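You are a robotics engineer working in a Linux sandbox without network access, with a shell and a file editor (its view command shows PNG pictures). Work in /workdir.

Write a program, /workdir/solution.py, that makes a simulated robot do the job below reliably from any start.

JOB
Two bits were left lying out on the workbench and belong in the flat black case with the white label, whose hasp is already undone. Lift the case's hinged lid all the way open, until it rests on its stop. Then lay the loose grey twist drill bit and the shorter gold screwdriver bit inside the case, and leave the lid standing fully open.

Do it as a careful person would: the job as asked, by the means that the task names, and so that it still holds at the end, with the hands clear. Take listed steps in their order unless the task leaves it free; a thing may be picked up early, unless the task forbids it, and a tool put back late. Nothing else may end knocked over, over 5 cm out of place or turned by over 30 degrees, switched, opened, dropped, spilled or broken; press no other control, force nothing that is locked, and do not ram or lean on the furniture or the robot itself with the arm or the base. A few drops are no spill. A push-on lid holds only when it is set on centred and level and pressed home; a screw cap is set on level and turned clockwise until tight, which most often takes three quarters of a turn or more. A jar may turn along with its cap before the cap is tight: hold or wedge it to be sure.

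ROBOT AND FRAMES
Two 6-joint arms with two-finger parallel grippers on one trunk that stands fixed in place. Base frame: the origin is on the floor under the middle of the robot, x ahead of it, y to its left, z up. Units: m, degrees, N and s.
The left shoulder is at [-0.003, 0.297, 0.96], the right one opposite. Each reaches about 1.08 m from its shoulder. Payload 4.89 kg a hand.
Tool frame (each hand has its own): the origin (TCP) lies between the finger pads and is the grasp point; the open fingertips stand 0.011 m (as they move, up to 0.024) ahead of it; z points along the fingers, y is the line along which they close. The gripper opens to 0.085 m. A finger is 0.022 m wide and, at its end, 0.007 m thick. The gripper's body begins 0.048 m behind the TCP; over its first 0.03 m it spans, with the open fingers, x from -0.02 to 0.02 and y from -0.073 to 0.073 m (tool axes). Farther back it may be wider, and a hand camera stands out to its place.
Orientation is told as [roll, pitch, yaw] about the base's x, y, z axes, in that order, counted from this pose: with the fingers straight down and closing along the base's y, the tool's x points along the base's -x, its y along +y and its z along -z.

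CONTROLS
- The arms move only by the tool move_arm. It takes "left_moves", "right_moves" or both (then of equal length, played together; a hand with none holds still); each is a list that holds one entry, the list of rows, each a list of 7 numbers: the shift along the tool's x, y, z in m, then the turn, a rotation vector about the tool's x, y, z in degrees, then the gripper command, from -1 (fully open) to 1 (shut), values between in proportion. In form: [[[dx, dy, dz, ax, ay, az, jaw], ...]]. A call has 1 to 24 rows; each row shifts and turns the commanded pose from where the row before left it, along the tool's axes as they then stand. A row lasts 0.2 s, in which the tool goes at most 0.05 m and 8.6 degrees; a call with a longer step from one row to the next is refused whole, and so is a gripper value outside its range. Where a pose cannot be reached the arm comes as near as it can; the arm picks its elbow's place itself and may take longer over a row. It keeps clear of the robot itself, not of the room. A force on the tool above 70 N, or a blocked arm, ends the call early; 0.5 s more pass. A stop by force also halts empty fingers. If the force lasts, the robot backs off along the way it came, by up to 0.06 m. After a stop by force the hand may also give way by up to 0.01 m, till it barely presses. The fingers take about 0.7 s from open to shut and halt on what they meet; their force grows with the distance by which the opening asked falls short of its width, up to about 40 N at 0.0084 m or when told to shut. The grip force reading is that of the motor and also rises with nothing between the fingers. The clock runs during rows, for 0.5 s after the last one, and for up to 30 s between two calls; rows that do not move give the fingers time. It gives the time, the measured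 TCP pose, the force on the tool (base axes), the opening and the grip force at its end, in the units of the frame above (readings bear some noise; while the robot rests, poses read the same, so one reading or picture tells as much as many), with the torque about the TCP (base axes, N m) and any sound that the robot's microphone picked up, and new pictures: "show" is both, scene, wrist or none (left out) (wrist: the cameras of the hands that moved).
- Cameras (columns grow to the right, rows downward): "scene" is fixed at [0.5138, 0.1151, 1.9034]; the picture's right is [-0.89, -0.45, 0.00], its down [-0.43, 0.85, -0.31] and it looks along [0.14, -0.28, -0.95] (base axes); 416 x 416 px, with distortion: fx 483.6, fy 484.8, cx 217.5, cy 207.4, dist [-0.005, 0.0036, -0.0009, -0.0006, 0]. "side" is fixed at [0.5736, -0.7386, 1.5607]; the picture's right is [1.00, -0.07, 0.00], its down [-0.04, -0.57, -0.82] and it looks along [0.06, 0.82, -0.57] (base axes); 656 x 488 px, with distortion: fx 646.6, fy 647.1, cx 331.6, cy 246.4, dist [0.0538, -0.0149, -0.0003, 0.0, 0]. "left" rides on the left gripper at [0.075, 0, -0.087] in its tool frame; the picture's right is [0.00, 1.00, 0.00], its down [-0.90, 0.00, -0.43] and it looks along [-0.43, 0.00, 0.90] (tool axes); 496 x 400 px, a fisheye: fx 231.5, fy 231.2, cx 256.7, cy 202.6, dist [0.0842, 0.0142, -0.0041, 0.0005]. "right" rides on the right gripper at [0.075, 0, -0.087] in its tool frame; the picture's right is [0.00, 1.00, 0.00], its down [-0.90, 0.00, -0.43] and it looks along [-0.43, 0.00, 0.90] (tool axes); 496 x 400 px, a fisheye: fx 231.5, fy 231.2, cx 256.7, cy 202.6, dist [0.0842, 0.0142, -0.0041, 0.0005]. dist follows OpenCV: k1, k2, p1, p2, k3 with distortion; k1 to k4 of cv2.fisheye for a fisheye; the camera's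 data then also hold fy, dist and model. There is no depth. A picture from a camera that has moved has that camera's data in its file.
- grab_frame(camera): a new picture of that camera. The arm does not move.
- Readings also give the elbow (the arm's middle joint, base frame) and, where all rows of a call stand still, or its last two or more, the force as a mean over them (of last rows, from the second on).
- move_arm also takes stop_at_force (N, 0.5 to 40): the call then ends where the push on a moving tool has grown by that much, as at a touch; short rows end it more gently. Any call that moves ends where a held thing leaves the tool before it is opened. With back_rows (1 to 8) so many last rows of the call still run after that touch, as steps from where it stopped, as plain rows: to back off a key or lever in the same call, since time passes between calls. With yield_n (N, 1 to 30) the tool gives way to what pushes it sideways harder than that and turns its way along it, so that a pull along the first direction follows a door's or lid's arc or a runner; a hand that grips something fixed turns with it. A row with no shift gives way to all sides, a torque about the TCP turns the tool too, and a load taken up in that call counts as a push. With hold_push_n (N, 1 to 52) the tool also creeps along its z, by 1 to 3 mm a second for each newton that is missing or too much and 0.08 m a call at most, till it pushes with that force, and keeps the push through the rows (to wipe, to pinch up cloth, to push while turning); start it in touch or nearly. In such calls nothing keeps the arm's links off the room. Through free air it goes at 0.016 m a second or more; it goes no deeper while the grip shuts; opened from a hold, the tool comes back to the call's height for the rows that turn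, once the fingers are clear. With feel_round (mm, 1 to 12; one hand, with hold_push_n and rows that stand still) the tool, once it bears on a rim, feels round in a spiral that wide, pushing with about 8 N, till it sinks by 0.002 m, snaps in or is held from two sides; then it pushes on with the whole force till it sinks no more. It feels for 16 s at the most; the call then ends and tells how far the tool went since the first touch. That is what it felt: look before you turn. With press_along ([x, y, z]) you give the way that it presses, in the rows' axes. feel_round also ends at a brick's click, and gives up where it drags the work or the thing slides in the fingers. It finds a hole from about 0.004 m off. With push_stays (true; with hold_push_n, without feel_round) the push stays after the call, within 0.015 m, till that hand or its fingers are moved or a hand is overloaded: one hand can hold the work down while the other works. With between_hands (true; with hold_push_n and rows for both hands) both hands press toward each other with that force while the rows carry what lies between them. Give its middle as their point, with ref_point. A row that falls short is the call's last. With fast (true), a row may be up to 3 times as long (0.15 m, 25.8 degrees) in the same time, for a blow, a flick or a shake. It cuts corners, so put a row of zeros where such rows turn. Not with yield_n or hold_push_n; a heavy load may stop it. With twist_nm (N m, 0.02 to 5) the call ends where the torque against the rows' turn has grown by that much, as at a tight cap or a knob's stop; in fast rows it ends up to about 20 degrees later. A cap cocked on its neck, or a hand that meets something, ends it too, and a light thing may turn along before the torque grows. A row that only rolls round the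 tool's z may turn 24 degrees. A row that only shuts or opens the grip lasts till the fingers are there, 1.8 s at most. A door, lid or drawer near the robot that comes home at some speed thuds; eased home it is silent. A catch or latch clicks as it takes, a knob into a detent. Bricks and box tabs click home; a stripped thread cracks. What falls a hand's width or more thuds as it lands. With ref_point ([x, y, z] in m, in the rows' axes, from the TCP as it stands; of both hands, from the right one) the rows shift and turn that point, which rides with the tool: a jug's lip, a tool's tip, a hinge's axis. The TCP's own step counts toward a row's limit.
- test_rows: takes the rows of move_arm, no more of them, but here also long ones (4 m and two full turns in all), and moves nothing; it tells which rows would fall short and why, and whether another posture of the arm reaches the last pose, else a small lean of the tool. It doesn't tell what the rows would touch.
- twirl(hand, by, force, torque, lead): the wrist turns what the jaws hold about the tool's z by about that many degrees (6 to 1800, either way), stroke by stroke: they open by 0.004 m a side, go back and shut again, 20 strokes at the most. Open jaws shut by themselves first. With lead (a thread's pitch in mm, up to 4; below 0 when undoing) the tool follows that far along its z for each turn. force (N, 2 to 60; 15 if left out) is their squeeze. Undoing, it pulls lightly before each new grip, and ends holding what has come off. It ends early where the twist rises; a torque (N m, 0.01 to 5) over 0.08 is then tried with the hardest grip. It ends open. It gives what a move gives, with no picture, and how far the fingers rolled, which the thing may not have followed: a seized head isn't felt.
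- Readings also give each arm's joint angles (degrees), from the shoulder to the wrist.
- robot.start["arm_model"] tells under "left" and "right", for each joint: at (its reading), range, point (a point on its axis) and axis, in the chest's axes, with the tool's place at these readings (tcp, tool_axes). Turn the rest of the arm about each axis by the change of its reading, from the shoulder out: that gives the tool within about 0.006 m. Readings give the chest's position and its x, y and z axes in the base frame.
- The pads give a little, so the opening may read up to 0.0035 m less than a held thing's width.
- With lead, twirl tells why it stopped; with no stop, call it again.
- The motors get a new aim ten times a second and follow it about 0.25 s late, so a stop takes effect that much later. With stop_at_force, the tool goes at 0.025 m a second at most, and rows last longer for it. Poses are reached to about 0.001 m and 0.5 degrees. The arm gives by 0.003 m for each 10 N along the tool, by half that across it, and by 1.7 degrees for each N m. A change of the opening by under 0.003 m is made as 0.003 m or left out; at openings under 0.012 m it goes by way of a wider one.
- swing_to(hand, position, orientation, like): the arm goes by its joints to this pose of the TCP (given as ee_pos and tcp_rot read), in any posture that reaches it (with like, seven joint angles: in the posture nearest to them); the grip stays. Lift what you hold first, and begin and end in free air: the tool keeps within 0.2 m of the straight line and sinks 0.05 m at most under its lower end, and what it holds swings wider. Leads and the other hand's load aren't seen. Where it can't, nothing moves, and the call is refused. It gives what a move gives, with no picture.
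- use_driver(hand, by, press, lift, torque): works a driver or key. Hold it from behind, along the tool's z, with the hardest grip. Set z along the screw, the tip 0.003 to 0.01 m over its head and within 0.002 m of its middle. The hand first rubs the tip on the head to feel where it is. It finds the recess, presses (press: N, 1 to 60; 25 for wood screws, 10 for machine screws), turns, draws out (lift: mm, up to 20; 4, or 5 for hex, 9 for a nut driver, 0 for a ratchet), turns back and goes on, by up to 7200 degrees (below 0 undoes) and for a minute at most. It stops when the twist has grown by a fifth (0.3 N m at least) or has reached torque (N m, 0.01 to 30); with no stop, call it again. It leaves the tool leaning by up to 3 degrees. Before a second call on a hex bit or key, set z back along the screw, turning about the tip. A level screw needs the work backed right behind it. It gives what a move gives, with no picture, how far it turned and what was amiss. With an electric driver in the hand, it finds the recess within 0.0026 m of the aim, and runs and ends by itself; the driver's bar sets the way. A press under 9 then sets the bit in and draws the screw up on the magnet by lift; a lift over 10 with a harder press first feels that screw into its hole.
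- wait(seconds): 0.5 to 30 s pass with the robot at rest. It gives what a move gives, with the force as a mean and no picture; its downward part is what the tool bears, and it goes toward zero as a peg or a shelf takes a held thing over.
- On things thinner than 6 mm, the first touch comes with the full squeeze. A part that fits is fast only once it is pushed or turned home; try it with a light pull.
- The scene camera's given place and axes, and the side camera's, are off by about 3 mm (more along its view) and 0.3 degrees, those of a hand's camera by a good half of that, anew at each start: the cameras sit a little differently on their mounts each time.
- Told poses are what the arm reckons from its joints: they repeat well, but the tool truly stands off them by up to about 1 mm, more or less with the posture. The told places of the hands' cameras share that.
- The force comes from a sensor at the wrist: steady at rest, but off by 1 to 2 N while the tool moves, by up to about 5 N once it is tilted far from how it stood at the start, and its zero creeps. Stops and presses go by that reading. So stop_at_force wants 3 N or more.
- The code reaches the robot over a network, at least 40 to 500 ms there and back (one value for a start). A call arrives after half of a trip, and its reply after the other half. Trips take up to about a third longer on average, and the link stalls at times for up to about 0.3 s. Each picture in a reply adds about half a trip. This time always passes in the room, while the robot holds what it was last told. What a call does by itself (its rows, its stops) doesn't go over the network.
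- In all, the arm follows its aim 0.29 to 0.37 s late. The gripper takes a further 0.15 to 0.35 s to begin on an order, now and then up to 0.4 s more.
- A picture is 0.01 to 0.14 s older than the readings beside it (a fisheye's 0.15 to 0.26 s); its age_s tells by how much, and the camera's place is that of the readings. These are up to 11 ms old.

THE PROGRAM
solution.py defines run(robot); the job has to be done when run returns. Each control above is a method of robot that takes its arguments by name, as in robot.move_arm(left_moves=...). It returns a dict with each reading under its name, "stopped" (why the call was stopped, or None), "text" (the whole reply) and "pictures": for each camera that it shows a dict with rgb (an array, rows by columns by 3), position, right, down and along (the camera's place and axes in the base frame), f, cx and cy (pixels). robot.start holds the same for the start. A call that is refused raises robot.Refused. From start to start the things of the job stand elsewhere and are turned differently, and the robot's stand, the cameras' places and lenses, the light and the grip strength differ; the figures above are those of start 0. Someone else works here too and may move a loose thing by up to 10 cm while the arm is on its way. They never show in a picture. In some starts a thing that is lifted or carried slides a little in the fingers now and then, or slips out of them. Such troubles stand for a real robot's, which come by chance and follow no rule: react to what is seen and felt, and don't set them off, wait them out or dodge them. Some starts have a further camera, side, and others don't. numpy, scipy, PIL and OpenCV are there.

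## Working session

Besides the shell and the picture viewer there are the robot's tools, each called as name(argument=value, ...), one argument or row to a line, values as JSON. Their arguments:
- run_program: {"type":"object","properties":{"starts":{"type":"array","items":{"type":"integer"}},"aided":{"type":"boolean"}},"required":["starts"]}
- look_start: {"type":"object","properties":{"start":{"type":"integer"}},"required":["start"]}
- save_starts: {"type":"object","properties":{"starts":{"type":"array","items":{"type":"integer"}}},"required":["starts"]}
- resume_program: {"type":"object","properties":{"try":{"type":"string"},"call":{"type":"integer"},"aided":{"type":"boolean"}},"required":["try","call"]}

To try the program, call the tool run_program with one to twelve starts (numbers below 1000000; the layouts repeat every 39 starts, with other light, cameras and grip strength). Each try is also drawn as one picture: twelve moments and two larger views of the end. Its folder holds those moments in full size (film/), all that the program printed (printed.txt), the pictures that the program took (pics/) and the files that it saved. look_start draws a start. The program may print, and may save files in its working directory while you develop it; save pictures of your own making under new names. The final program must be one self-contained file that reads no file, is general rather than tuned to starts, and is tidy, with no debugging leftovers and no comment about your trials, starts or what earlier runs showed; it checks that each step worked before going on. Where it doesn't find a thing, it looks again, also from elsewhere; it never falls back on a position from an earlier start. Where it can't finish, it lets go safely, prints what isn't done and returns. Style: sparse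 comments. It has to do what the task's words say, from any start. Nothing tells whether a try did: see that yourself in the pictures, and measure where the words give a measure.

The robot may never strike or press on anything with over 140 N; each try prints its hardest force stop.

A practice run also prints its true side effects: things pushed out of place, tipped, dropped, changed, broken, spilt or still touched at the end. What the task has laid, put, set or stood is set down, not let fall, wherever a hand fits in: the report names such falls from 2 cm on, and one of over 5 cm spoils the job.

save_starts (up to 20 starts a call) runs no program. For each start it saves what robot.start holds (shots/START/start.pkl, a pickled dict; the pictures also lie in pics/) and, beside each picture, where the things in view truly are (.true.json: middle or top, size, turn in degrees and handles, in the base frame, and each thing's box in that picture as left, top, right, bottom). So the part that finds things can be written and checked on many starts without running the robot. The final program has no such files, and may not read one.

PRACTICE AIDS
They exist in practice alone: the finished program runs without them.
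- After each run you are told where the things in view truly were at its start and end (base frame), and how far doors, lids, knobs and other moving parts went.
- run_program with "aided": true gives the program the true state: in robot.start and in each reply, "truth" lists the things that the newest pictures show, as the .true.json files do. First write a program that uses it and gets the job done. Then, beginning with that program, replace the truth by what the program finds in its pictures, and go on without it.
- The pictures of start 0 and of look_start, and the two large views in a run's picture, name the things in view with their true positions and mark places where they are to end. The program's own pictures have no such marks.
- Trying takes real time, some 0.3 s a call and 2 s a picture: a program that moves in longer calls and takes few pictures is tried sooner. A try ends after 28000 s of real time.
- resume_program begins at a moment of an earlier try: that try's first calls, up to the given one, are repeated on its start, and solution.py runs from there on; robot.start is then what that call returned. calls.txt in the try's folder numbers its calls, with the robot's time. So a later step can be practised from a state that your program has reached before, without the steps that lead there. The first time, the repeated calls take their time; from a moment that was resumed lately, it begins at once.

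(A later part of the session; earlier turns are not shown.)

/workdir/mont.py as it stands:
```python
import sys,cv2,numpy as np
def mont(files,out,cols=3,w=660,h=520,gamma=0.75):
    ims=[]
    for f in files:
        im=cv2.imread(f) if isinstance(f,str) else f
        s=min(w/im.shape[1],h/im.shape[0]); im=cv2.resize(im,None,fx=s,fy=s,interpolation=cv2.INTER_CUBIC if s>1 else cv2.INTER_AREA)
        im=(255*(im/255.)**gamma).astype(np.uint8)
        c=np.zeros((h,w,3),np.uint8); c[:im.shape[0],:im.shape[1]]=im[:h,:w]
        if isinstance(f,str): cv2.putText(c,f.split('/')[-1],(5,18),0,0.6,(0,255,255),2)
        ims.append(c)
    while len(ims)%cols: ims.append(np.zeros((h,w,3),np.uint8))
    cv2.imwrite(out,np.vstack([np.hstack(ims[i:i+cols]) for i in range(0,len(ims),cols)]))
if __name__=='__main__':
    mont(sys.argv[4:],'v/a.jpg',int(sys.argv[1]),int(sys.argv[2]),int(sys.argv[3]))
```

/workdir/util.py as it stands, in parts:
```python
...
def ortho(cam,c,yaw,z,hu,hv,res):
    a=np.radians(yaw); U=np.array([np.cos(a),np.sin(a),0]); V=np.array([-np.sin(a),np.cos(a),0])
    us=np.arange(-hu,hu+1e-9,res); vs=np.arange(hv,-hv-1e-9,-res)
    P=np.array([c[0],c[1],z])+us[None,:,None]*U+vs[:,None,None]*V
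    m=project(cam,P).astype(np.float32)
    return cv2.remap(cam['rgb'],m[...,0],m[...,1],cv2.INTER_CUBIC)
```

run_program(
  starts=[44,45,47,50,53,56,60,63,66,70],
  aided=true,
)

```text
start 44: the program ran to its end; ended at 102 s after 59 calls; force stops 0; side effects: none; picture: runs/008_start44/film.png
truly, at the start (base frame, m): drill bit case lid middle [0.755, 0.004, 0.945], turned to 0.2 degrees (shut 0.0, open 110.0); drill bit middle [0.545, -0.106, 0.904], turned -59.0 degrees; drill bit case top [0.755, 0.005, 0.905], turned -22.0 degrees; driver bit middle [0.57, 0.118, 0.902], turned -45.0 degrees; long treated stud middle [0.604, 0.325, 1.101], turned -1.0 degrees; spray gun cup middle [0.723, 0.252, 0.952], turned -30.0 degrees; insulating tape roll middle [0.625, -0.155, 0.909], turned 0.0 degrees; pine offcut middle [0.71, 0.155, 0.916], turned -20.0 degrees; exterior wood glue bottle middle [0.722, -0.305, 1.01], turned -50.0 degrees; drill bit case hasp middle [0.723, -0.074, 0.946], turned to 80.0 degrees (shut 0.0, open 80.0); maple offcut middle [0.705, -0.21, 0.906], turned -30.0 degrees
truly, at the end (base frame, m): drill bit case lid middle [0.792, 0.092, 0.999], turned to 110.0 degrees (shut 0.0, open 110.0); drill bit middle [0.71, 0.029, 0.909], turned 157.0 degrees; drill bit case top [0.755, 0.006, 0.905], turned -23.0 degrees; driver bit middle [0.78, 0.0, 0.908], turned -23.0 degrees; drill bit case hasp middle [0.802, 0.119, 1.077], turned to 80.0 degrees (shut 0.0, open 80.0); drill bit middle [0.702, -0.004, 0.909], turned -23.0 degrees; drill bit middle [0.725, 0.051, 0.909], turned -23.0 degrees; drill bit case middle [0.755, 0.006, 0.919], turned -23.0 degrees; pine offcut middle [0.71, 0.155, 0.916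], turned -20.0 degrees; drill bit middle [0.785, -0.039, 0.909], turned -23.0 degrees; drill bit middle [0.808, 0.016, 0.909], turned -23.0 degrees; insulating tape roll middle [0.625, -0.155, 0.909], turned 0.0 degrees; long treated stud middle [0.604, 0.325, 1.101], turned -1.0 degrees; spray gun cup middle [0.723, 0.252, 0.952], turned -30.0 degrees; maple offcut middle [0.705, -0.21, 0.906], turned -30.0 degrees; denim rag middle [0.838, -0.144, 0.916], its own corners [[0.854, -0.238, 0.911], [0.903, -0.085, 0.904], [0.803, -0.075, 0.94], [0.759, -0.168, 0.914]], 42% lying open
truly, parts that move: drill bit case lid turns from 0 (shut) to 110 (open) degrees: 0.2 at the start, 0.2 to 110 on the way, 110 at the end; drill bit case hasp turns from 0 (shut) to 80 (open) degrees: 80 at the start, 80 to 80 on the way, 80 at the end
half 63.2 [0. 0.] -22.0; open 110.0 [0. 1.] -23.0; tip 0.9002 grip 0.0079 set 0.9306 0.0079 tip 0.8996 grip 0.0063 set 0.9304 0.0063 end 110.0 [0. 1.] -23.0;

start 45: the program ran to its end; ended at 93 s after 59 calls; force stops 0; side effects: none; picture: runs/008_start45/film.png
truly, at the start (base frame, m): drill bit case lid middle [0.755, 0.054, 0.945], turned to 0.2 degrees (shut 0.0, open 110.0); drill bit middle [0.61, -0.03, 0.904], turned 90.0 degrees; drill bit case top [0.755, 0.055, 0.905], turned -22.0 degrees; driver bit middle [0.569, 0.184, 0.902], turned 30.0 degrees; long treated stud middle [0.604, 0.375, 1.101], turned -1.0 degrees; insulating tape roll middle [0.625, -0.105, 0.909], turned 0.0 degrees
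truly, at the end (base frame, m): drill bit case lid middle [0.791, 0.141, 0.999], turned to 110.0 degrees (shut 0.0, open 110.0); drill bit middle [0.711, 0.077, 0.909], turned -22.0 degrees; drill bit case top [0.755, 0.055, 0.905], turned -22.0 degrees; driver bit middle [0.78, 0.05, 0.908], turned -22.0 degrees; drill bit case hasp middle [0.801, 0.169, 1.077], turned to 80.0 degrees (shut 0.0, open 80.0); drill bit middle [0.702, 0.045, 0.909], turned -22.0 degrees; drill bit middle [0.725, 0.1, 0.909], turned -22.0 degrees; drill bit case middle [0.755, 0.055, 0.919], turned -22.0 degrees; pine offcut middle [0.71, 0.205, 0.916], turned -20.0 degrees; drill bit middle [0.785, 0.011, 0.909], turned -22.0 degrees; drill bit middle [0.808, 0.066, 0.909], turned -22.0 degrees; insulating tape roll middle [0.625, -0.105, 0.909], turned 0.0 degrees; long treated stud middle [0.604, 0.375, 1.101], turned -1.0 degrees; spray gun cup middle [0.723, 0.302, 0.952], turned -30.0 degrees; maple offcut middle [0.705, -0.16, 0.906], turned -30.0 degrees; denim rag middle [0.838, -0.094, 0.916], its own corners [[0.854, -0.188, 0.911], [0.903, -0.035, 0.904], [0.803, -0.026, 0.941], [0.759, -0.118, 0.914]], 42% lying open
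truly, parts that move: drill bit case lid turns from 0 (shut) to 110 (open) degrees: 0.2 at the start, 0.2 to 110 on the way, 110 at the end; drill bit case hasp turns from 0 (shut) to 80 (open) degrees: 80 at the start, 80 to 80 on the way, 80 at the end; steel hinge leaf turns from 0 (shut) to 175 (open) degrees: 0 at the start, 0 to 0 on the way, 0 at the end
half 63.2 [0. 0.] -22.0; open 110.0 [0. 0.] -22.0; tip 0.9001 grip 0.0082 set 0.9304 0.0082 tip 0.8994 grip 0.0062 set 0.9302 0.0062 end 110.0 [0. 0.] -22.0;

start 47: the program ran to its end; ended at 83 s after 59 calls; force stops 0; side effects: none; picture: runs/008_start47/film.png
truly, at the start (base frame, m): drill bit case lid middle [0.855, -0.046, 0.945], turned to 0.2 degrees (shut 0.0, open 110.0); drill bit middle [0.652, -0.139, 0.904], turned -28.0 degrees; drill bit case top [0.855, -0.045, 0.905], turned -22.0 degrees; driver bit middle [0.674, 0.108, 0.902], turned -11.0 degrees; long treated stud middle [0.704, 0.275, 1.101], turned -1.0 degrees; insulating tape roll middle [0.725, -0.205, 0.909], turned 0.0 degrees
truly, at the end (base frame, m): drill bit case lid middle [0.891, 0.041, 0.999], turned to 110.0 degrees (shut 0.0, open 110.0); drill bit middle [0.812, -0.022, 0.909], turned -22.0 degrees; drill bit case top [0.855, -0.044, 0.905], turned -22.0 degrees; driver bit middle [0.879, -0.052, 0.908], turned -23.0 degrees; drill bit case hasp middle [0.902, 0.069, 1.077], turned to 80.0 degrees (shut 0.0, open 80.0); drill bit middle [0.802, -0.055, 0.909], turned -22.0 degrees; drill bit middle [0.825, 0.0, 0.909], turned -22.0 degrees; drill bit case middle [0.855, -0.044, 0.919], turned -22.0 degrees; pine offcut middle [0.81, 0.105, 0.916], turned -20.0 degrees;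 drill bit middle [0.885, -0.089, 0.909], turned -22.0 degrees; drill bit middle [0.908, -0.034, 0.909], turned -22.0 degrees; insulating tape roll middle [0.725, -0.205, 0.909], turned 0.0 degrees; long treated stud middle [0.704, 0.275, 1.101], turned -1.0 degrees; spray gun cup middle [0.823, 0.202, 0.952], turned -30.0 degrees; maple offcut middle [0.805, -0.26, 0.906], turned -30.0 degrees; denim rag middle [0.938, -0.195, 0.916], its own corners [[0.954, -0.288, 0.911], [1.004, -0.135, 0.904], [0.902, -0.122, 0.931], [0.859, -0.218, 0.914]], 43% lying open
truly, parts that move: drill bit case lid turns from 0 (shut) to 110 (open) degrees: 0.2 at the start, 0.2 to 110 on the way, 110 at the end; drill bit case hasp turns from 0 (shut) to 80 (open) degrees: 80 at the start, 80 to 80 on the way, 80 at the end; steel hinge leaf turns from 0 (shut) to 175 (open) degrees: 0 at the start, 0 to 0 on the way, 0 at the end
half 63.0 [0. 0.] -22.0; open 110.0 [0. 1.] -22.0; tip 0.9004 grip 0.0081 set 0.9307 0.0081 tip 0.8996 grip 0.0063 set 0.9306 0.0063 end 110.0 [0. 1.] -22.0;

start 50: the program ran to its end; ended at 94 s after 59 calls; force stops 0; side effects: none; picture: runs/008_start50/film.png
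truly, at the start (base frame, m): drill bit case lid middle [0.805, 0.004, 0.945], turned to 0.2 degrees (shut 0.0, open 110.0); drill bit middle [0.613, -0.068, 0.904], turned -28.0 degrees; drill bit case top [0.805, 0.005, 0.905], turned -22.0 degrees; driver bit middle [0.645, 0.131, 0.902], turned -77.0 degrees; long treated stud middle [0.654, 0.325, 1.101], turned -1.0 degrees; insulating tape roll middle [0.675, -0.155, 0.909], turned 0.0 degrees; exterior wood glue bottle middle [0.772, -0.305, 1.01], turned -50.0 degrees
truly, at the end (base frame, m): drill bit case lid middle [0.841, 0.092, 0.999], turned to 110.0 degrees (shut 0.0, open 110.0); drill bit middle [0.762, 0.027, 0.909], turned -22.0 degrees; drill bit case top [0.805, 0.006, 0.905], turned -22.0 degrees; driver bit middle [0.831, 0.001, 0.908], turned 158.0 degrees; drill bit case hasp middle [0.852, 0.119, 1.077], turned to 80.0 degrees (shut 0.0, open 80.0); drill bit middle [0.752, -0.005, 0.909], turned -22.0 degrees; drill bit middle [0.775, 0.051, 0.909], turned -22.0 degrees; drill bit case middle [0.805, 0.006, 0.919], turned -22.0 degrees; pine offcut middle [0.76, 0.155, 0.916], turned -20.0 degrees; drill bit middle [0.835, -0.039, 0.909], turned -22.0 degrees; drill bit middle [0.858, 0.016, 0.909], turned -22.0 degrees; insulating tape roll middle [0.675, -0.155, 0.909], turned 0.0 degrees; long treated stud middle [0.654, 0.325, 1.101], turned -1.0 degrees; spray gun cup middle [0.773, 0.252, 0.952], turned -30.0 degrees; maple offcut middle [0.755, -0.21, 0.906], turned -30.0 degrees; denim rag middle [0.888, -0.144, 0.916], its own corners [[0.904, -0.238, 0.911], [0.95, -0.084, 0.901], [0.841, -0.086, 0.939], [0.809, -0.168, 0.914]], 44% lying open
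truly, parts that move: drill bit case lid turns from 0 (shut) to 110 (open) degrees: 0.2 at the start, 0.2 to 110 on the way, 110 at the end; drill bit case hasp turns from 0 (shut) to 80 (open) degrees: 80 at the start, 80 to 80 on the way, 80 at the end; steel hinge leaf turns from 0 (shut) to 175 (open) degrees: 0 at the start, 0 to 0 on the way, 0 at the end
half 63.3 [0. 0.] -22.0; open 110.0 [0. 1.] -22.0; tip 0.9004 grip 0.0082 set 0.9304 0.0082 tip 0.8996 grip 0.0062 set 0.9302 0.0062 end 110.0 [0. 1.] -22.0;

start 53: the program ran to its end; ended at 80 s after 59 calls; force stops 0; side effects: none; picture: runs/008_start53/film.png
truly, at the start (base frame, m): drill bit case lid middle [0.755, 0.004, 0.945], turned to 0.2 degrees (shut 0.0, open 110.0); drill bit middle [0.572, -0.085, 0.904], turned -165.0 degrees; drill bit case top [0.755, 0.005, 0.905], turned -22.0 degrees; driver bit middle [0.586, 0.095, 0.902], turned -166.0 degrees; long treated stud middle [0.604, 0.325, 1.101], turned -1.0 degrees; spray gun cup middle [0.723, 0.252, 0.952], turned -30.0 degrees; pine offcut middle [0.71, 0.155, 0.916], turned -20.0 degrees; insulating tape roll middle [0.625, -0.155, 0.909], turned 0.0 degrees; exterior wood glue bottle middle [0.722, -0.305, 1.01], turned -50.0 degrees
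truly, at the end (base frame, m): drill bit case lid middle [0.791, 0.092, 0.999], turned to 110.0 degrees (shut 0.0, open 110.0); drill bit middle [0.71, 0.027, 0.909], turned 158.0 degrees; drill bit case top [0.755, 0.006, 0.905], turned -22.0 degrees; driver bit middle [0.781, 0.0, 0.908], turned 158.0 degrees; drill bit case hasp middle [0.802, 0.119, 1.077], turned to 80.0 degrees (shut 0.0, open 80.0); drill bit middle [0.702, -0.005, 0.909], turned -22.0 degrees; drill bit middle [0.725, 0.051, 0.909], turned -22.0 degrees; drill bit case middle [0.755, 0.006, 0.919], turned -22.0 degrees; pine offcut middle [0.71, 0.155, 0.916], turned -20.0 degrees; drill bit middle [0.785, -0.039, 0.909], turned -22.0 degrees; drill bit middle [0.808, 0.016, 0.909], turned -22.0 degrees; insulating tape roll middle [0.625, -0.155, 0.909], turned 0.0 degrees; long treated stud middle [0.604, 0.325, 1.101], turned -1.0 degrees; spray gun cup middle [0.723, 0.252, 0.952], turned -30.0 degrees; maple offcut middle [0.705, -0.21, 0.906], turned -30.0 degrees; denim rag middle [0.838, -0.144, 0.916], its own corners [[0.854, -0.238, 0.911], [0.903, -0.085, 0.904], [0.803, -0.075, 0.941], [0.759, -0.168, 0.914]], 42% lying open
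truly, parts that move: drill bit case lid turns from 0 (shut) to 110 (open) degrees: 0.2 at the start, 0.2 to 110 on the way, 110 at the end; drill bit case hasp turns from 0 (shut) to 80 (open) degrees: 80 at the start, 80 to 80 on the way, 80 at the end; steel hinge leaf turns from 0 (shut) to 175 (open) degrees: 0 at the start, 0 to 0 on the way, 0 at the end
half 63.4 [0. 0.] -22.0; open 110.0 [0. 1.] -22.0; tip 0.9001 grip 0.0082 set 0.9303 0.0082 tip 0.8992 grip 0.0065 set 0.9301 0.0065 end 110.0 [0. 1.] -22.0;

start 56: the program ran to its end; ended at 100 s after 59 calls; force stops 0; side effects: none; picture: runs/008_start56/film.png
truly, at the start (base frame, m): drill bit case lid middle [0.755, 0.004, 0.945], turned to 0.2 degrees (shut 0.0, open 110.0); drill bit middle [0.542, -0.09, 0.904], turned 98.0 degrees; drill bit case top [0.755, 0.005, 0.905], turned -22.0 degrees; driver bit middle [0.586, 0.098, 0.902], turned 160.0 degrees; long treated stud middle [0.604, 0.325, 1.101], turned -1.0 degrees; insulating tape roll middle [0.625, -0.155, 0.909], turned 0.0 degrees
truly, at the end (base frame, m): drill bit case lid middle [0.791, 0.091, 0.999], turned to 110.0 degrees (shut 0.0, open 110.0); drill bit middle [0.71, 0.027, 0.909], turned -22.0 degrees; drill bit case top [0.755, 0.005, 0.905], turned -22.0 degrees; driver bit middle [0.78, -0.001, 0.908], turned 158.0 degrees; drill bit case hasp middle [0.801, 0.119, 1.077], turned to 80.0 degrees (shut 0.0, open 80.0); drill bit middle [0.702, -0.005, 0.909], turned -22.0 degrees; drill bit middle [0.725, 0.05, 0.909], turned -22.0 degrees; drill bit case middle [0.755, 0.005, 0.919], turned -22.0 degrees; pine offcut middle [0.71, 0.155, 0.916], turned -20.0 degrees; drill bit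 middle [0.785, -0.039, 0.909], turned -22.0 degrees; drill bit middle [0.808, 0.016, 0.909], turned -22.0 degrees; insulating tape roll middle [0.625, -0.155, 0.909], turned 0.0 degrees; long treated stud middle [0.604, 0.325, 1.101], turned -1.0 degrees; spray gun cup middle [0.723, 0.252, 0.952], turned -30.0 degrees; maple offcut middle [0.705, -0.21, 0.906], turned -30.0 degrees; denim rag middle [0.838, -0.144, 0.916], its own corners [[0.854, -0.238, 0.911], [0.9, -0.083, 0.901], [0.791, -0.088, 0.941], [0.759, -0.168, 0.914]], 44% lying open
truly, parts that move: drill bit case lid turns from 0 (shut) to 110 (open) degrees: 0.2 at the start, 0.2 to 110 on the way, 110 at the end; drill bit case hasp turns from 0 (shut) to 80 (open) degrees: 80 at the start, 80 to 80 on the way, 80 at the end; steel hinge leaf turns from 0 (shut) to 175 (open) degrees: 0 at the start, 0 to 0 on the way, 0 at the end
half 63.5 [0. 0.] -22.0; open 110.0 [0. 0.] -22.0; tip 0.9009 grip 0.008 set 0.9315 0.008 tip 0.8999 grip 0.0065 set 0.9306 0.0065 end 110.0 [0. 0.] -22.0;

start 60: the program ran to its end; ended at 94 s after 59 calls; force stops 0; side effects: none; picture: runs/008_start60/film.png
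truly, at the start (base frame, m): drill bit case lid middle [0.855, -0.046, 0.945], turned to 0.2 degrees (shut 0.0, open 110.0); drill bit middle [0.648, -0.161, 0.904], turned -73.0 degrees; drill bit case top [0.855, -0.045, 0.905], turned -22.0 degrees; driver bit middle [0.685, 0.038, 0.902], turned -111.0 degrees; long treated stud middle [0.704, 0.275, 1.101], turned -1.0 degrees; insulating tape roll middle [0.725, -0.205, 0.909], turned 0.0 degrees
truly, at the end (base frame, m): drill bit case lid middle [0.891, 0.042, 0.999], turned to 110.0 degrees (shut 0.0, open 110.0); drill bit middle [0.81, -0.024, 0.909], turned 157.0 degrees; drill bit case top [0.855, -0.044, 0.905], turned -22.0 degrees; driver bit middle [0.879, -0.05, 0.908], turned 158.0 degrees; drill bit case hasp middle [0.902, 0.069, 1.077], turned to 80.0 degrees (shut 0.0, open 80.0); drill bit middle [0.802, -0.055, 0.909], turned -22.0 degrees; drill bit middle [0.825, 0.0, 0.909], turned -22.0 degrees; drill bit case middle [0.855, -0.044, 0.919], turned -22.0 degrees; pine offcut middle [0.81, 0.105, 0.916], turned -20.0 degrees; drill bit middle [0.885, -0.089, 0.909], turned -22.0 degrees; drill bit middle [0.908, -0.034, 0.909], turned -22.0 degrees; insulating tape roll middle [0.725, -0.205, 0.909], turned 0.0 degrees; long treated stud middle [0.704, 0.275, 1.101], turned -1.0 degrees; spray gun cup middle [0.823, 0.202, 0.952], turned -30.0 degrees; maple offcut middle [0.805, -0.26, 0.906], turned -30.0 degrees; denim rag middle [0.938, -0.194, 0.916], its own corners [[0.954, -0.288, 0.911], [1.0, -0.133, 0.901], [0.891, -0.137, 0.94], [0.859, -0.218, 0.914]], 44% lying open
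truly, parts that move: drill bit case lid turns from 0 (shut) to 110 (open) degrees: 0.2 at the start, 0.2 to 110 on the way, 110 at the end; drill bit case hasp turns from 0 (shut) to 80 (open) degrees: 80 at the start, 80 to 80 on the way, 80 at the end; steel hinge leaf turns from 0 (shut) to 175 (open) degrees: 0 at the start, 0 to 0 on the way, 0 at the end
half 63.2 [0. 0.] -22.0; open 110.0 [0. 1.] -22.0; tip 0.9004 grip 0.008 set 0.9303 0.008 tip 0.8993 grip 0.0065 set 0.9301 0.0065 end 110.0 [0. 1.] -22.0;

start 63: the program ran to its end; ended at 103 s after 59 calls; force stops 0; side effects: none; picture: runs/008_start63/film.png
truly, at the start (base frame, m): drill bit case lid middle [0.755, 0.004, 0.945], turned to 0.2 degrees (shut 0.0, open 110.0); drill bit middle [0.564, -0.071, 0.904], turned -39.0 degrees; drill bit case top [0.755, 0.005, 0.905], turned -22.0 degrees; driver bit middle [0.593, 0.174, 0.902], turned 36.0 degrees; long treated stud middle [0.604, 0.325, 1.101], turned -1.0 degrees; spray gun cup middle [0.723, 0.252, 0.952], turned -30.0 degrees; pine offcut middle [0.71, 0.155, 0.916], turned -20.0 degrees
truly, at the end (base frame, m): drill bit case lid middle [0.794, 0.091, 0.999], turned to 110.0 degrees (shut 0.0, open 110.0); drill bit middle [0.714, 0.029, 0.909], turned -23.0 degrees; drill bit case top [0.756, 0.006, 0.905], turned -23.0 degrees; driver bit middle [0.78, 0.001, 0.908], turned -23.0 degrees; drill bit case hasp middle [0.805, 0.119, 1.077], turned to 80.0 degrees (shut 0.0, open 80.0); drill bit middle [0.703, -0.004, 0.909], turned -23.0 degrees; drill bit middle [0.727, 0.051, 0.909], turned -23.0 degrees; drill bit case middle [0.756, 0.006, 0.919], turned -23.0 degrees; pine offcut middle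 [0.71, 0.155, 0.916], turned -20.0 degrees; drill bit middle [0.786, -0.039, 0.909], turned -23.0 degrees; drill bit middle [0.809, 0.016, 0.909], turned -23.0 degrees; insulating tape roll middle [0.625, -0.155, 0.909], turned 0.0 degrees; long treated stud middle [0.604, 0.325, 1.101], turned -1.0 degrees; spray gun cup middle [0.723, 0.252, 0.952], turned -30.0 degrees; maple offcut middle [0.705, -0.21, 0.906], turned -30.0 degrees; denim rag middle [0.838, -0.144, 0.916], its own corners [[0.854, -0.238, 0.911], [0.904, -0.085, 0.904], [0.803, -0.072, 0.932], [0.759, -0.168, 0.914]], 43% lying open
truly, parts that move: drill bit case lid turns from 0 (shut) to 110 (open) degrees: 0.2 at the start, 0.2 to 110 on the way, 110 at the end; drill bit case hasp turns from 0 (shut) to 80 (open) degrees: 80 at the start, 80 to 80 on the way, 80 at the end; steel hinge leaf turns from 0 (shut) to 175 (open) degrees: 0 at the start, 0 to 0 on the way, 0 at the end
half 63.2 [0. 0.] -22.0; open 110.0 [0. 1.] -23.0; tip 0.9008 grip 0.0079 set 0.9308 0.0079 tip 0.9001 grip 0.0065 set 0.9308 0.0065 end 110.0 [1. 1.] -23.0;

start 66: the program ran to its end; ended at 88 s after 59 calls; force stops 0; side effects: none; picture: runs/008_start66/film.png
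truly, at the start (base frame, m): drill bit case lid middle [0.755, 0.004, 0.945], turned to 0.2 degrees (shut 0.0, open 110.0); drill bit middle [0.571, -0.074, 0.904], turned 152.0 degrees; drill bit case top [0.755, 0.005, 0.905], turned -22.0 degrees; driver bit middle [0.574, 0.169, 0.902], turned -89.0 degrees; long treated stud middle [0.604, 0.325, 1.101], turned -1.0 degrees; spray gun cup middle [0.723, 0.252, 0.952], turned -30.0 degrees; pine offcut middle [0.71, 0.155, 0.916], turned -20.0 degrees
truly, at the end (base frame, m): drill bit case lid middle [0.791, 0.091, 0.999], turned to 110.0 degrees (shut 0.0, open 110.0); drill bit middle [0.713, 0.028, 0.909], turned 158.0 degrees; drill bit case top [0.755, 0.006, 0.905], turned -22.0 degrees; driver bit middle [0.78, 0.001, 0.908], turned 159.0 degrees; drill bit case hasp middle [0.802, 0.119, 1.077], turned to 80.0 degrees (shut 0.0, open 80.0); drill bit middle [0.702, -0.005, 0.909], turned -22.0 degrees; drill bit middle [0.725, 0.05, 0.909], turned -22.0 degrees; drill bit case middle [0.755, 0.006, 0.919], turned -22.0 degrees; pine offcut middle [0.71, 0.155, 0.916], turned -20.0 degrees; drill bit middle [0.785, -0.039, 0.909], turned -22.0 degrees; drill bit middle [0.808, 0.016, 0.909], turned -22.0 degrees; insulating tape roll middle [0.625, -0.155, 0.909], turned 0.0 degrees; long treated stud middle [0.604, 0.325, 1.101], turned -1.0 degrees; spray gun cup middle [0.723, 0.252, 0.952], turned -30.0 degrees; maple offcut middle [0.705, -0.21, 0.906], turned -30.0 degrees; denim rag middle [0.838, -0.144, 0.916], its own corners [[0.854, -0.238, 0.911], [0.9, -0.083, 0.901], [0.791, -0.087, 0.94], [0.759, -0.168, 0.914]], 44% lying open
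truly, parts that move: drill bit case lid turns from 0 (shut) to 110 (open) degrees: 0.2 at the start, 0.2 to 110 on the way, 110 at the end; drill bit case hasp turns from 0 (shut) to 80 (open) degrees: 80 at the start, 80 to 80 on the way, 80 at the end; steel hinge leaf turns from 0 (shut) to 175 (open) degrees: 0 at the start, 0 to 0 on the way, 0 at the end
half 63.6 [0. 0.] -22.0; open 110.0 [0. 1.] -22.0; tip 0.9005 grip 0.008 set 0.9303 0.008 tip 0.8994 grip 0.0063 set 0.9301 0.0063 end 110.0 [0. 1.] -22.0;

start 70: the program ran to its end; ended at 91 s after 59 calls; force stops 0; side effects: none; picture: runs/008_start70/film.png
truly, at the start (base frame, m): drill bit case lid middle [0.805, -0.046, 0.945], turned to 0.2 degrees (shut 0.0, open 110.0); drill bit middle [0.615, -0.117, 0.904], turned 152.0 degrees; drill bit case top [0.805, -0.045, 0.905], turned -22.0 degrees; driver bit middle [0.642, 0.112, 0.902], turned 72.0 degrees; long treated stud middle [0.654, 0.275, 1.101], turned -1.0 degrees; spray gun cup middle [0.773, 0.202, 0.952], turned -30.0 degrees; pine offcut middle [0.76, 0.105, 0.916], turned -20.0 degrees; insulating tape roll middle [0.675, -0.205, 0.909], turned 0.0 degrees
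truly, at the end (base frame, m): drill bit case lid middle [0.841, 0.041, 0.999], turned to 110.0 degrees (shut 0.0, open 110.0); drill bit middle [0.761, -0.024, 0.909], turned 158.0 degrees; drill bit case top [0.805, -0.045, 0.905], turned -22.0 degrees; driver bit middle [0.831, -0.052, 0.908], turned -22.0 degrees; drill bit case hasp middle [0.851, 0.069, 1.077], turned to 80.0 degrees (shut 0.0, open 80.0); drill bit middle [0.752, -0.056, 0.909], turned -22.0 degrees; drill bit middle [0.775, 0.0, 0.909], turned -22.0 degrees; drill bit case middle [0.805, -0.045, 0.919], turned -22.0 degrees; pine offcut middle [0.76, 0.105, 0.916], turned -20.0 degrees; drill bit middle [0.836, -0.089, 0.909], turned -22.0 degrees; drill bit middle [0.858, -0.034, 0.909], turned -22.0 degrees; insulating tape roll middle [0.675, -0.205, 0.909], turned 0.0 degrees; long treated stud middle [0.654, 0.275, 1.101], turned -1.0 degrees; spray gun cup middle [0.773, 0.202, 0.952], turned -30.0 degrees; maple offcut middle [0.755, -0.26, 0.906], turned -30.0 degrees; denim rag middle [0.888, -0.194, 0.916], its own corners [[0.904, -0.288, 0.911], [0.95, -0.133, 0.901], [0.841, -0.137, 0.941], [0.809, -0.218, 0.914]], 43% lying open
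truly, parts that move: drill bit case lid turns from 0 (shut) to 110 (open) degrees: 0.2 at the start, 0.2 to 110 on the way, 110 at the end; drill bit case hasp turns from 0 (shut) to 80 (open) degrees: 80 at the start, 80 to 80 on the way, 80 at the end; steel hinge leaf turns from 0 (shut) to 175 (open) degrees: 0 at the start, 0 to 0 on the way, 0 at the end
half 63.0 [0. 0.] -22.0; open 110.0 [0. 0.] -22.0; tip 0.9003 grip 0.008 set 0.9312 0.008 tip 0.8994 grip 0.0064 set 0.93 0.0064 end 110.0 [0. 0.] -22.0;
```

```bash
cd /workdir
python3 -c "
import pickle,cv2
from mont import mont
D=pickle.load(open('runs/008_start44/data.pkl','rb'))
print([(d[0],d[1]) for d in D])
ims=[]
for d in D:
    im=d[2]['rgb'][:,:,::-1].copy(); cv2.putText(im,d[0],(5,390),0,0.6,(0,255,255),2); ims.append(im)
mont(ims[:16],'v/a.jpg',4,496,400,0.85)
"
```

```text
[('shut', 'right'), ('pre', 'right'), ('half', 'right'), ('open', 'right'), ('open', 'scene'), ('survey', 'right'), ('hover drill bit', 'right'), ('low drill bit', 'right'), ('held drill bit', 'right'), ('over drill bit', 'right'), ('placed drill bit', 'right'), ('survey', 'right'), ('hover driver bit', 'right'), ('low driver bit', 'right'), ('held driver bit', 'right'), ('over driver bit', 'right'), ('placed driver bit', 'right'), ('end', 'right')]
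```

View /workdir/v/a.jpg

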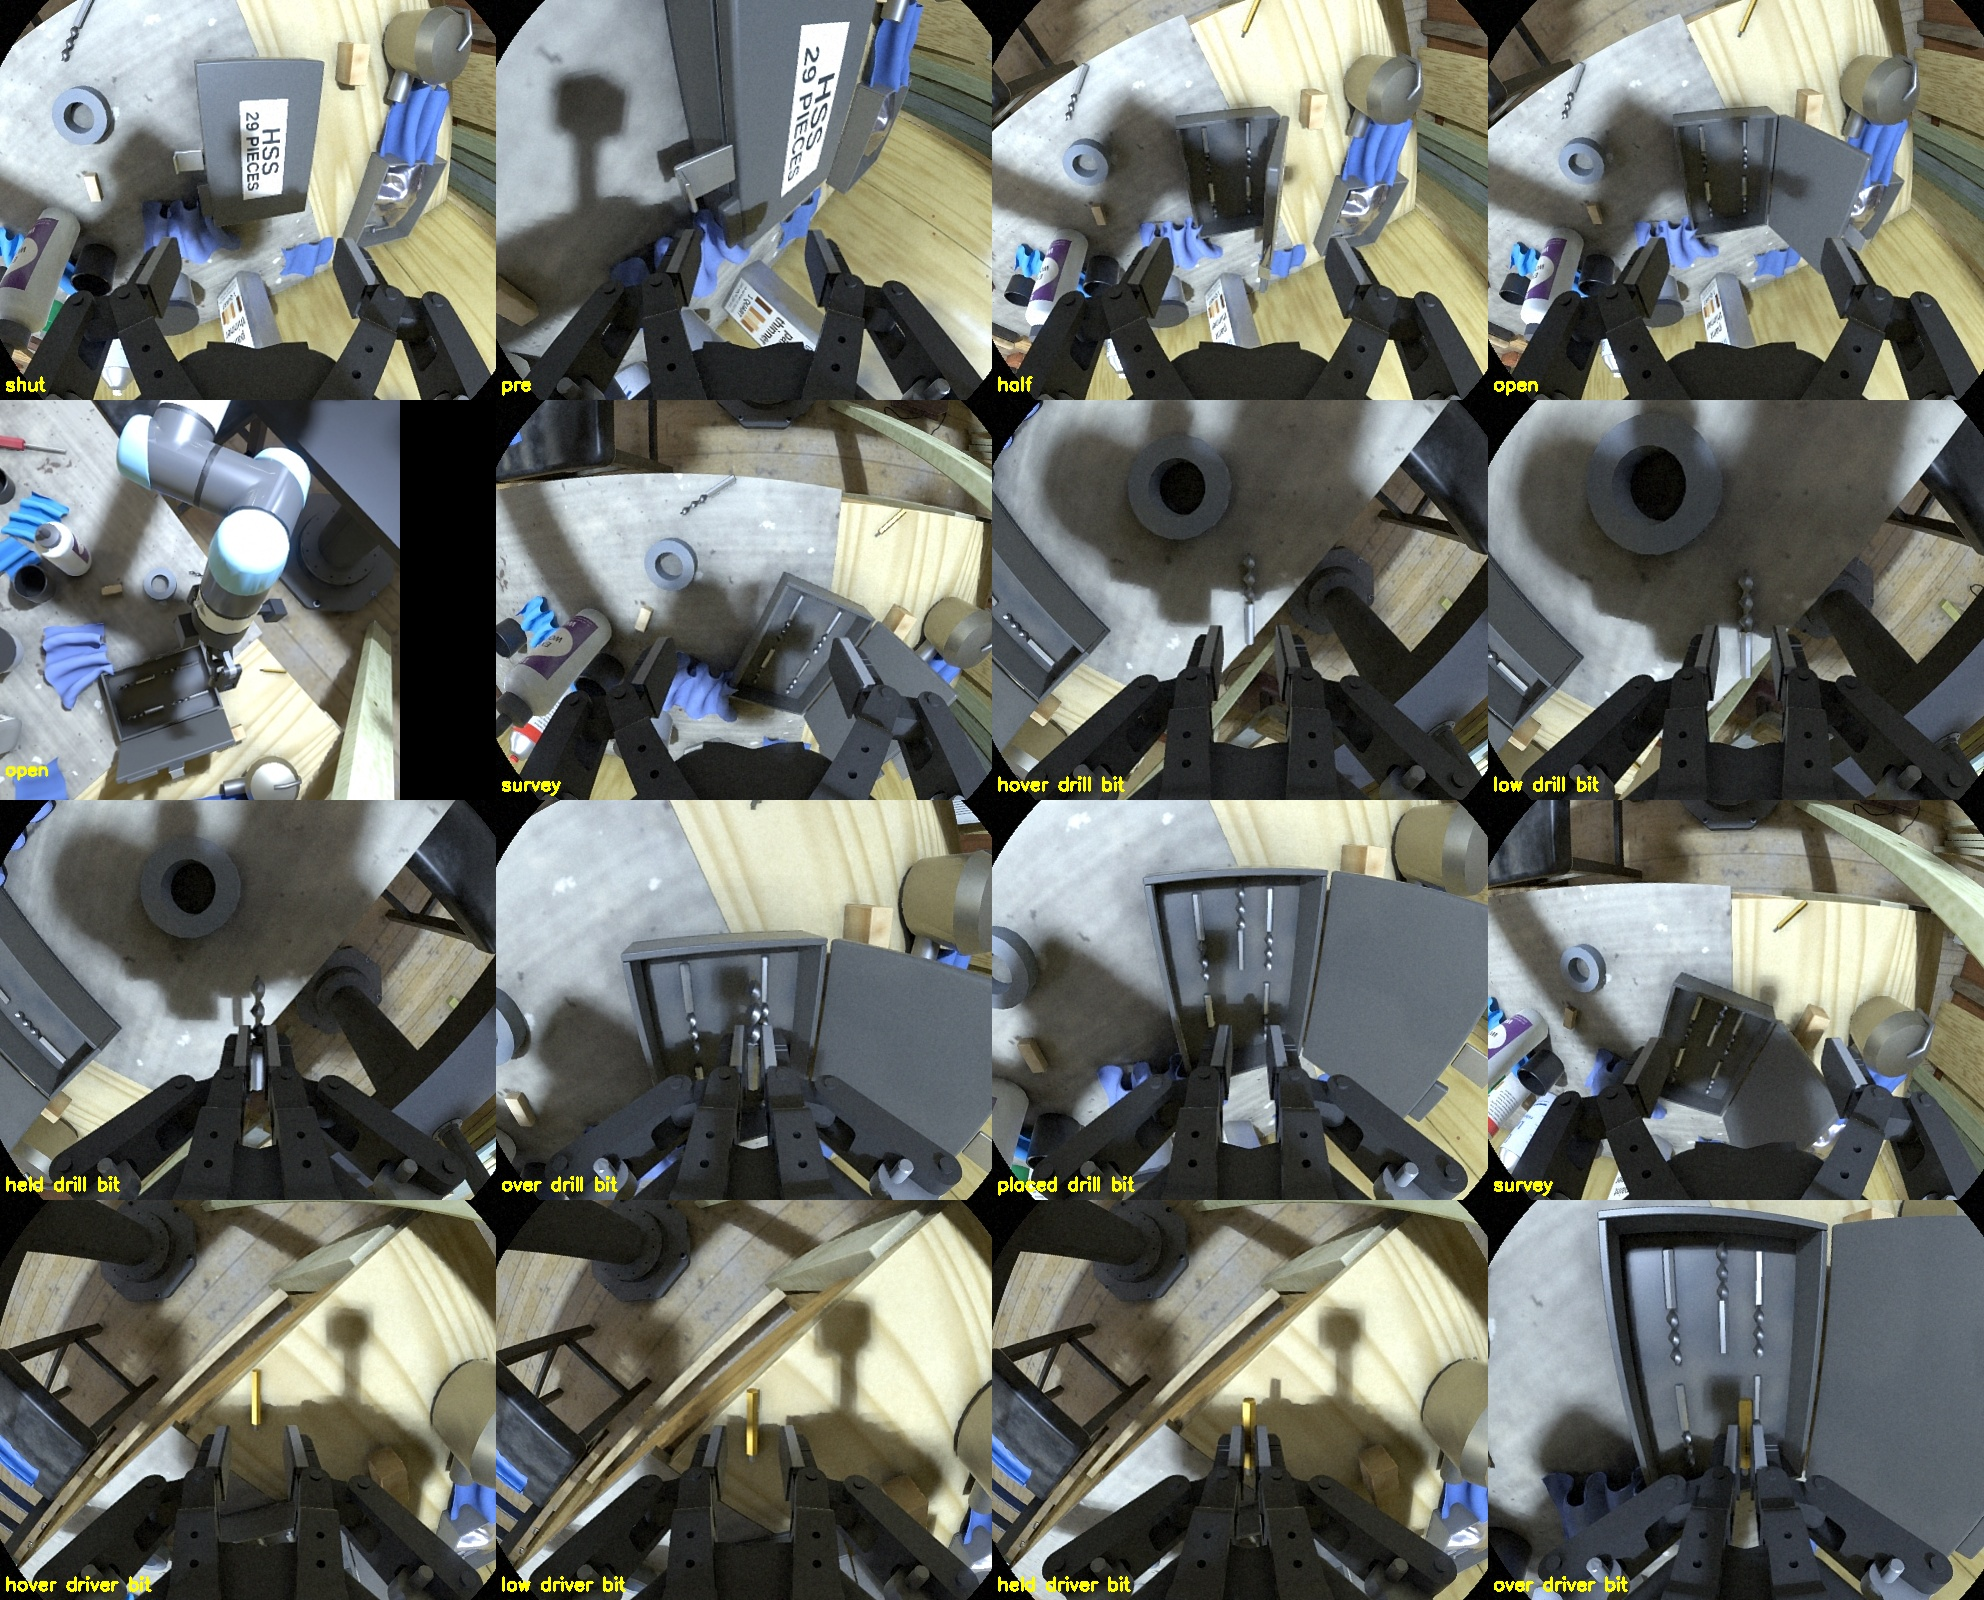

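```bash
cd /workdir; cat >> util.py <<'E'
def alldata(pat='runs/*/data.pkl',skip=('005',)):
    for f in sorted(glob.glob(pat)):
        if f.split('/')[1][:3] in skip: continue
        yield f.split('/')[1],pickle.load(open(f,'rb'))
def bits_of(D):
    B={}
    for d in D:
        for t in d[3]:
            if t['name'] in('drill bit','driver bit') and t['centre'][2]<0.907: B.setdefault(t['name'],t)
    return B
E
python3 -c "
from util import *
rows=[]
for run,D in alldata():
    B=bits_of(D); row=[]
    for n,tags in (('drill bit',[2,5,6,7]),('driver bit',[2,5,11,12,13])):
        b=B[n]
        for i in tags: row.append(ortho(D[i][2],b['centre'],b['yaw'],b['centre'][2],0.055,0.03,0.0005)[:,:,::-1])
    rows.append(np.hstack(row))
cv2.imwrite('v/a.jpg',np.vstack(rows))
"
```

```text
(no output)
```

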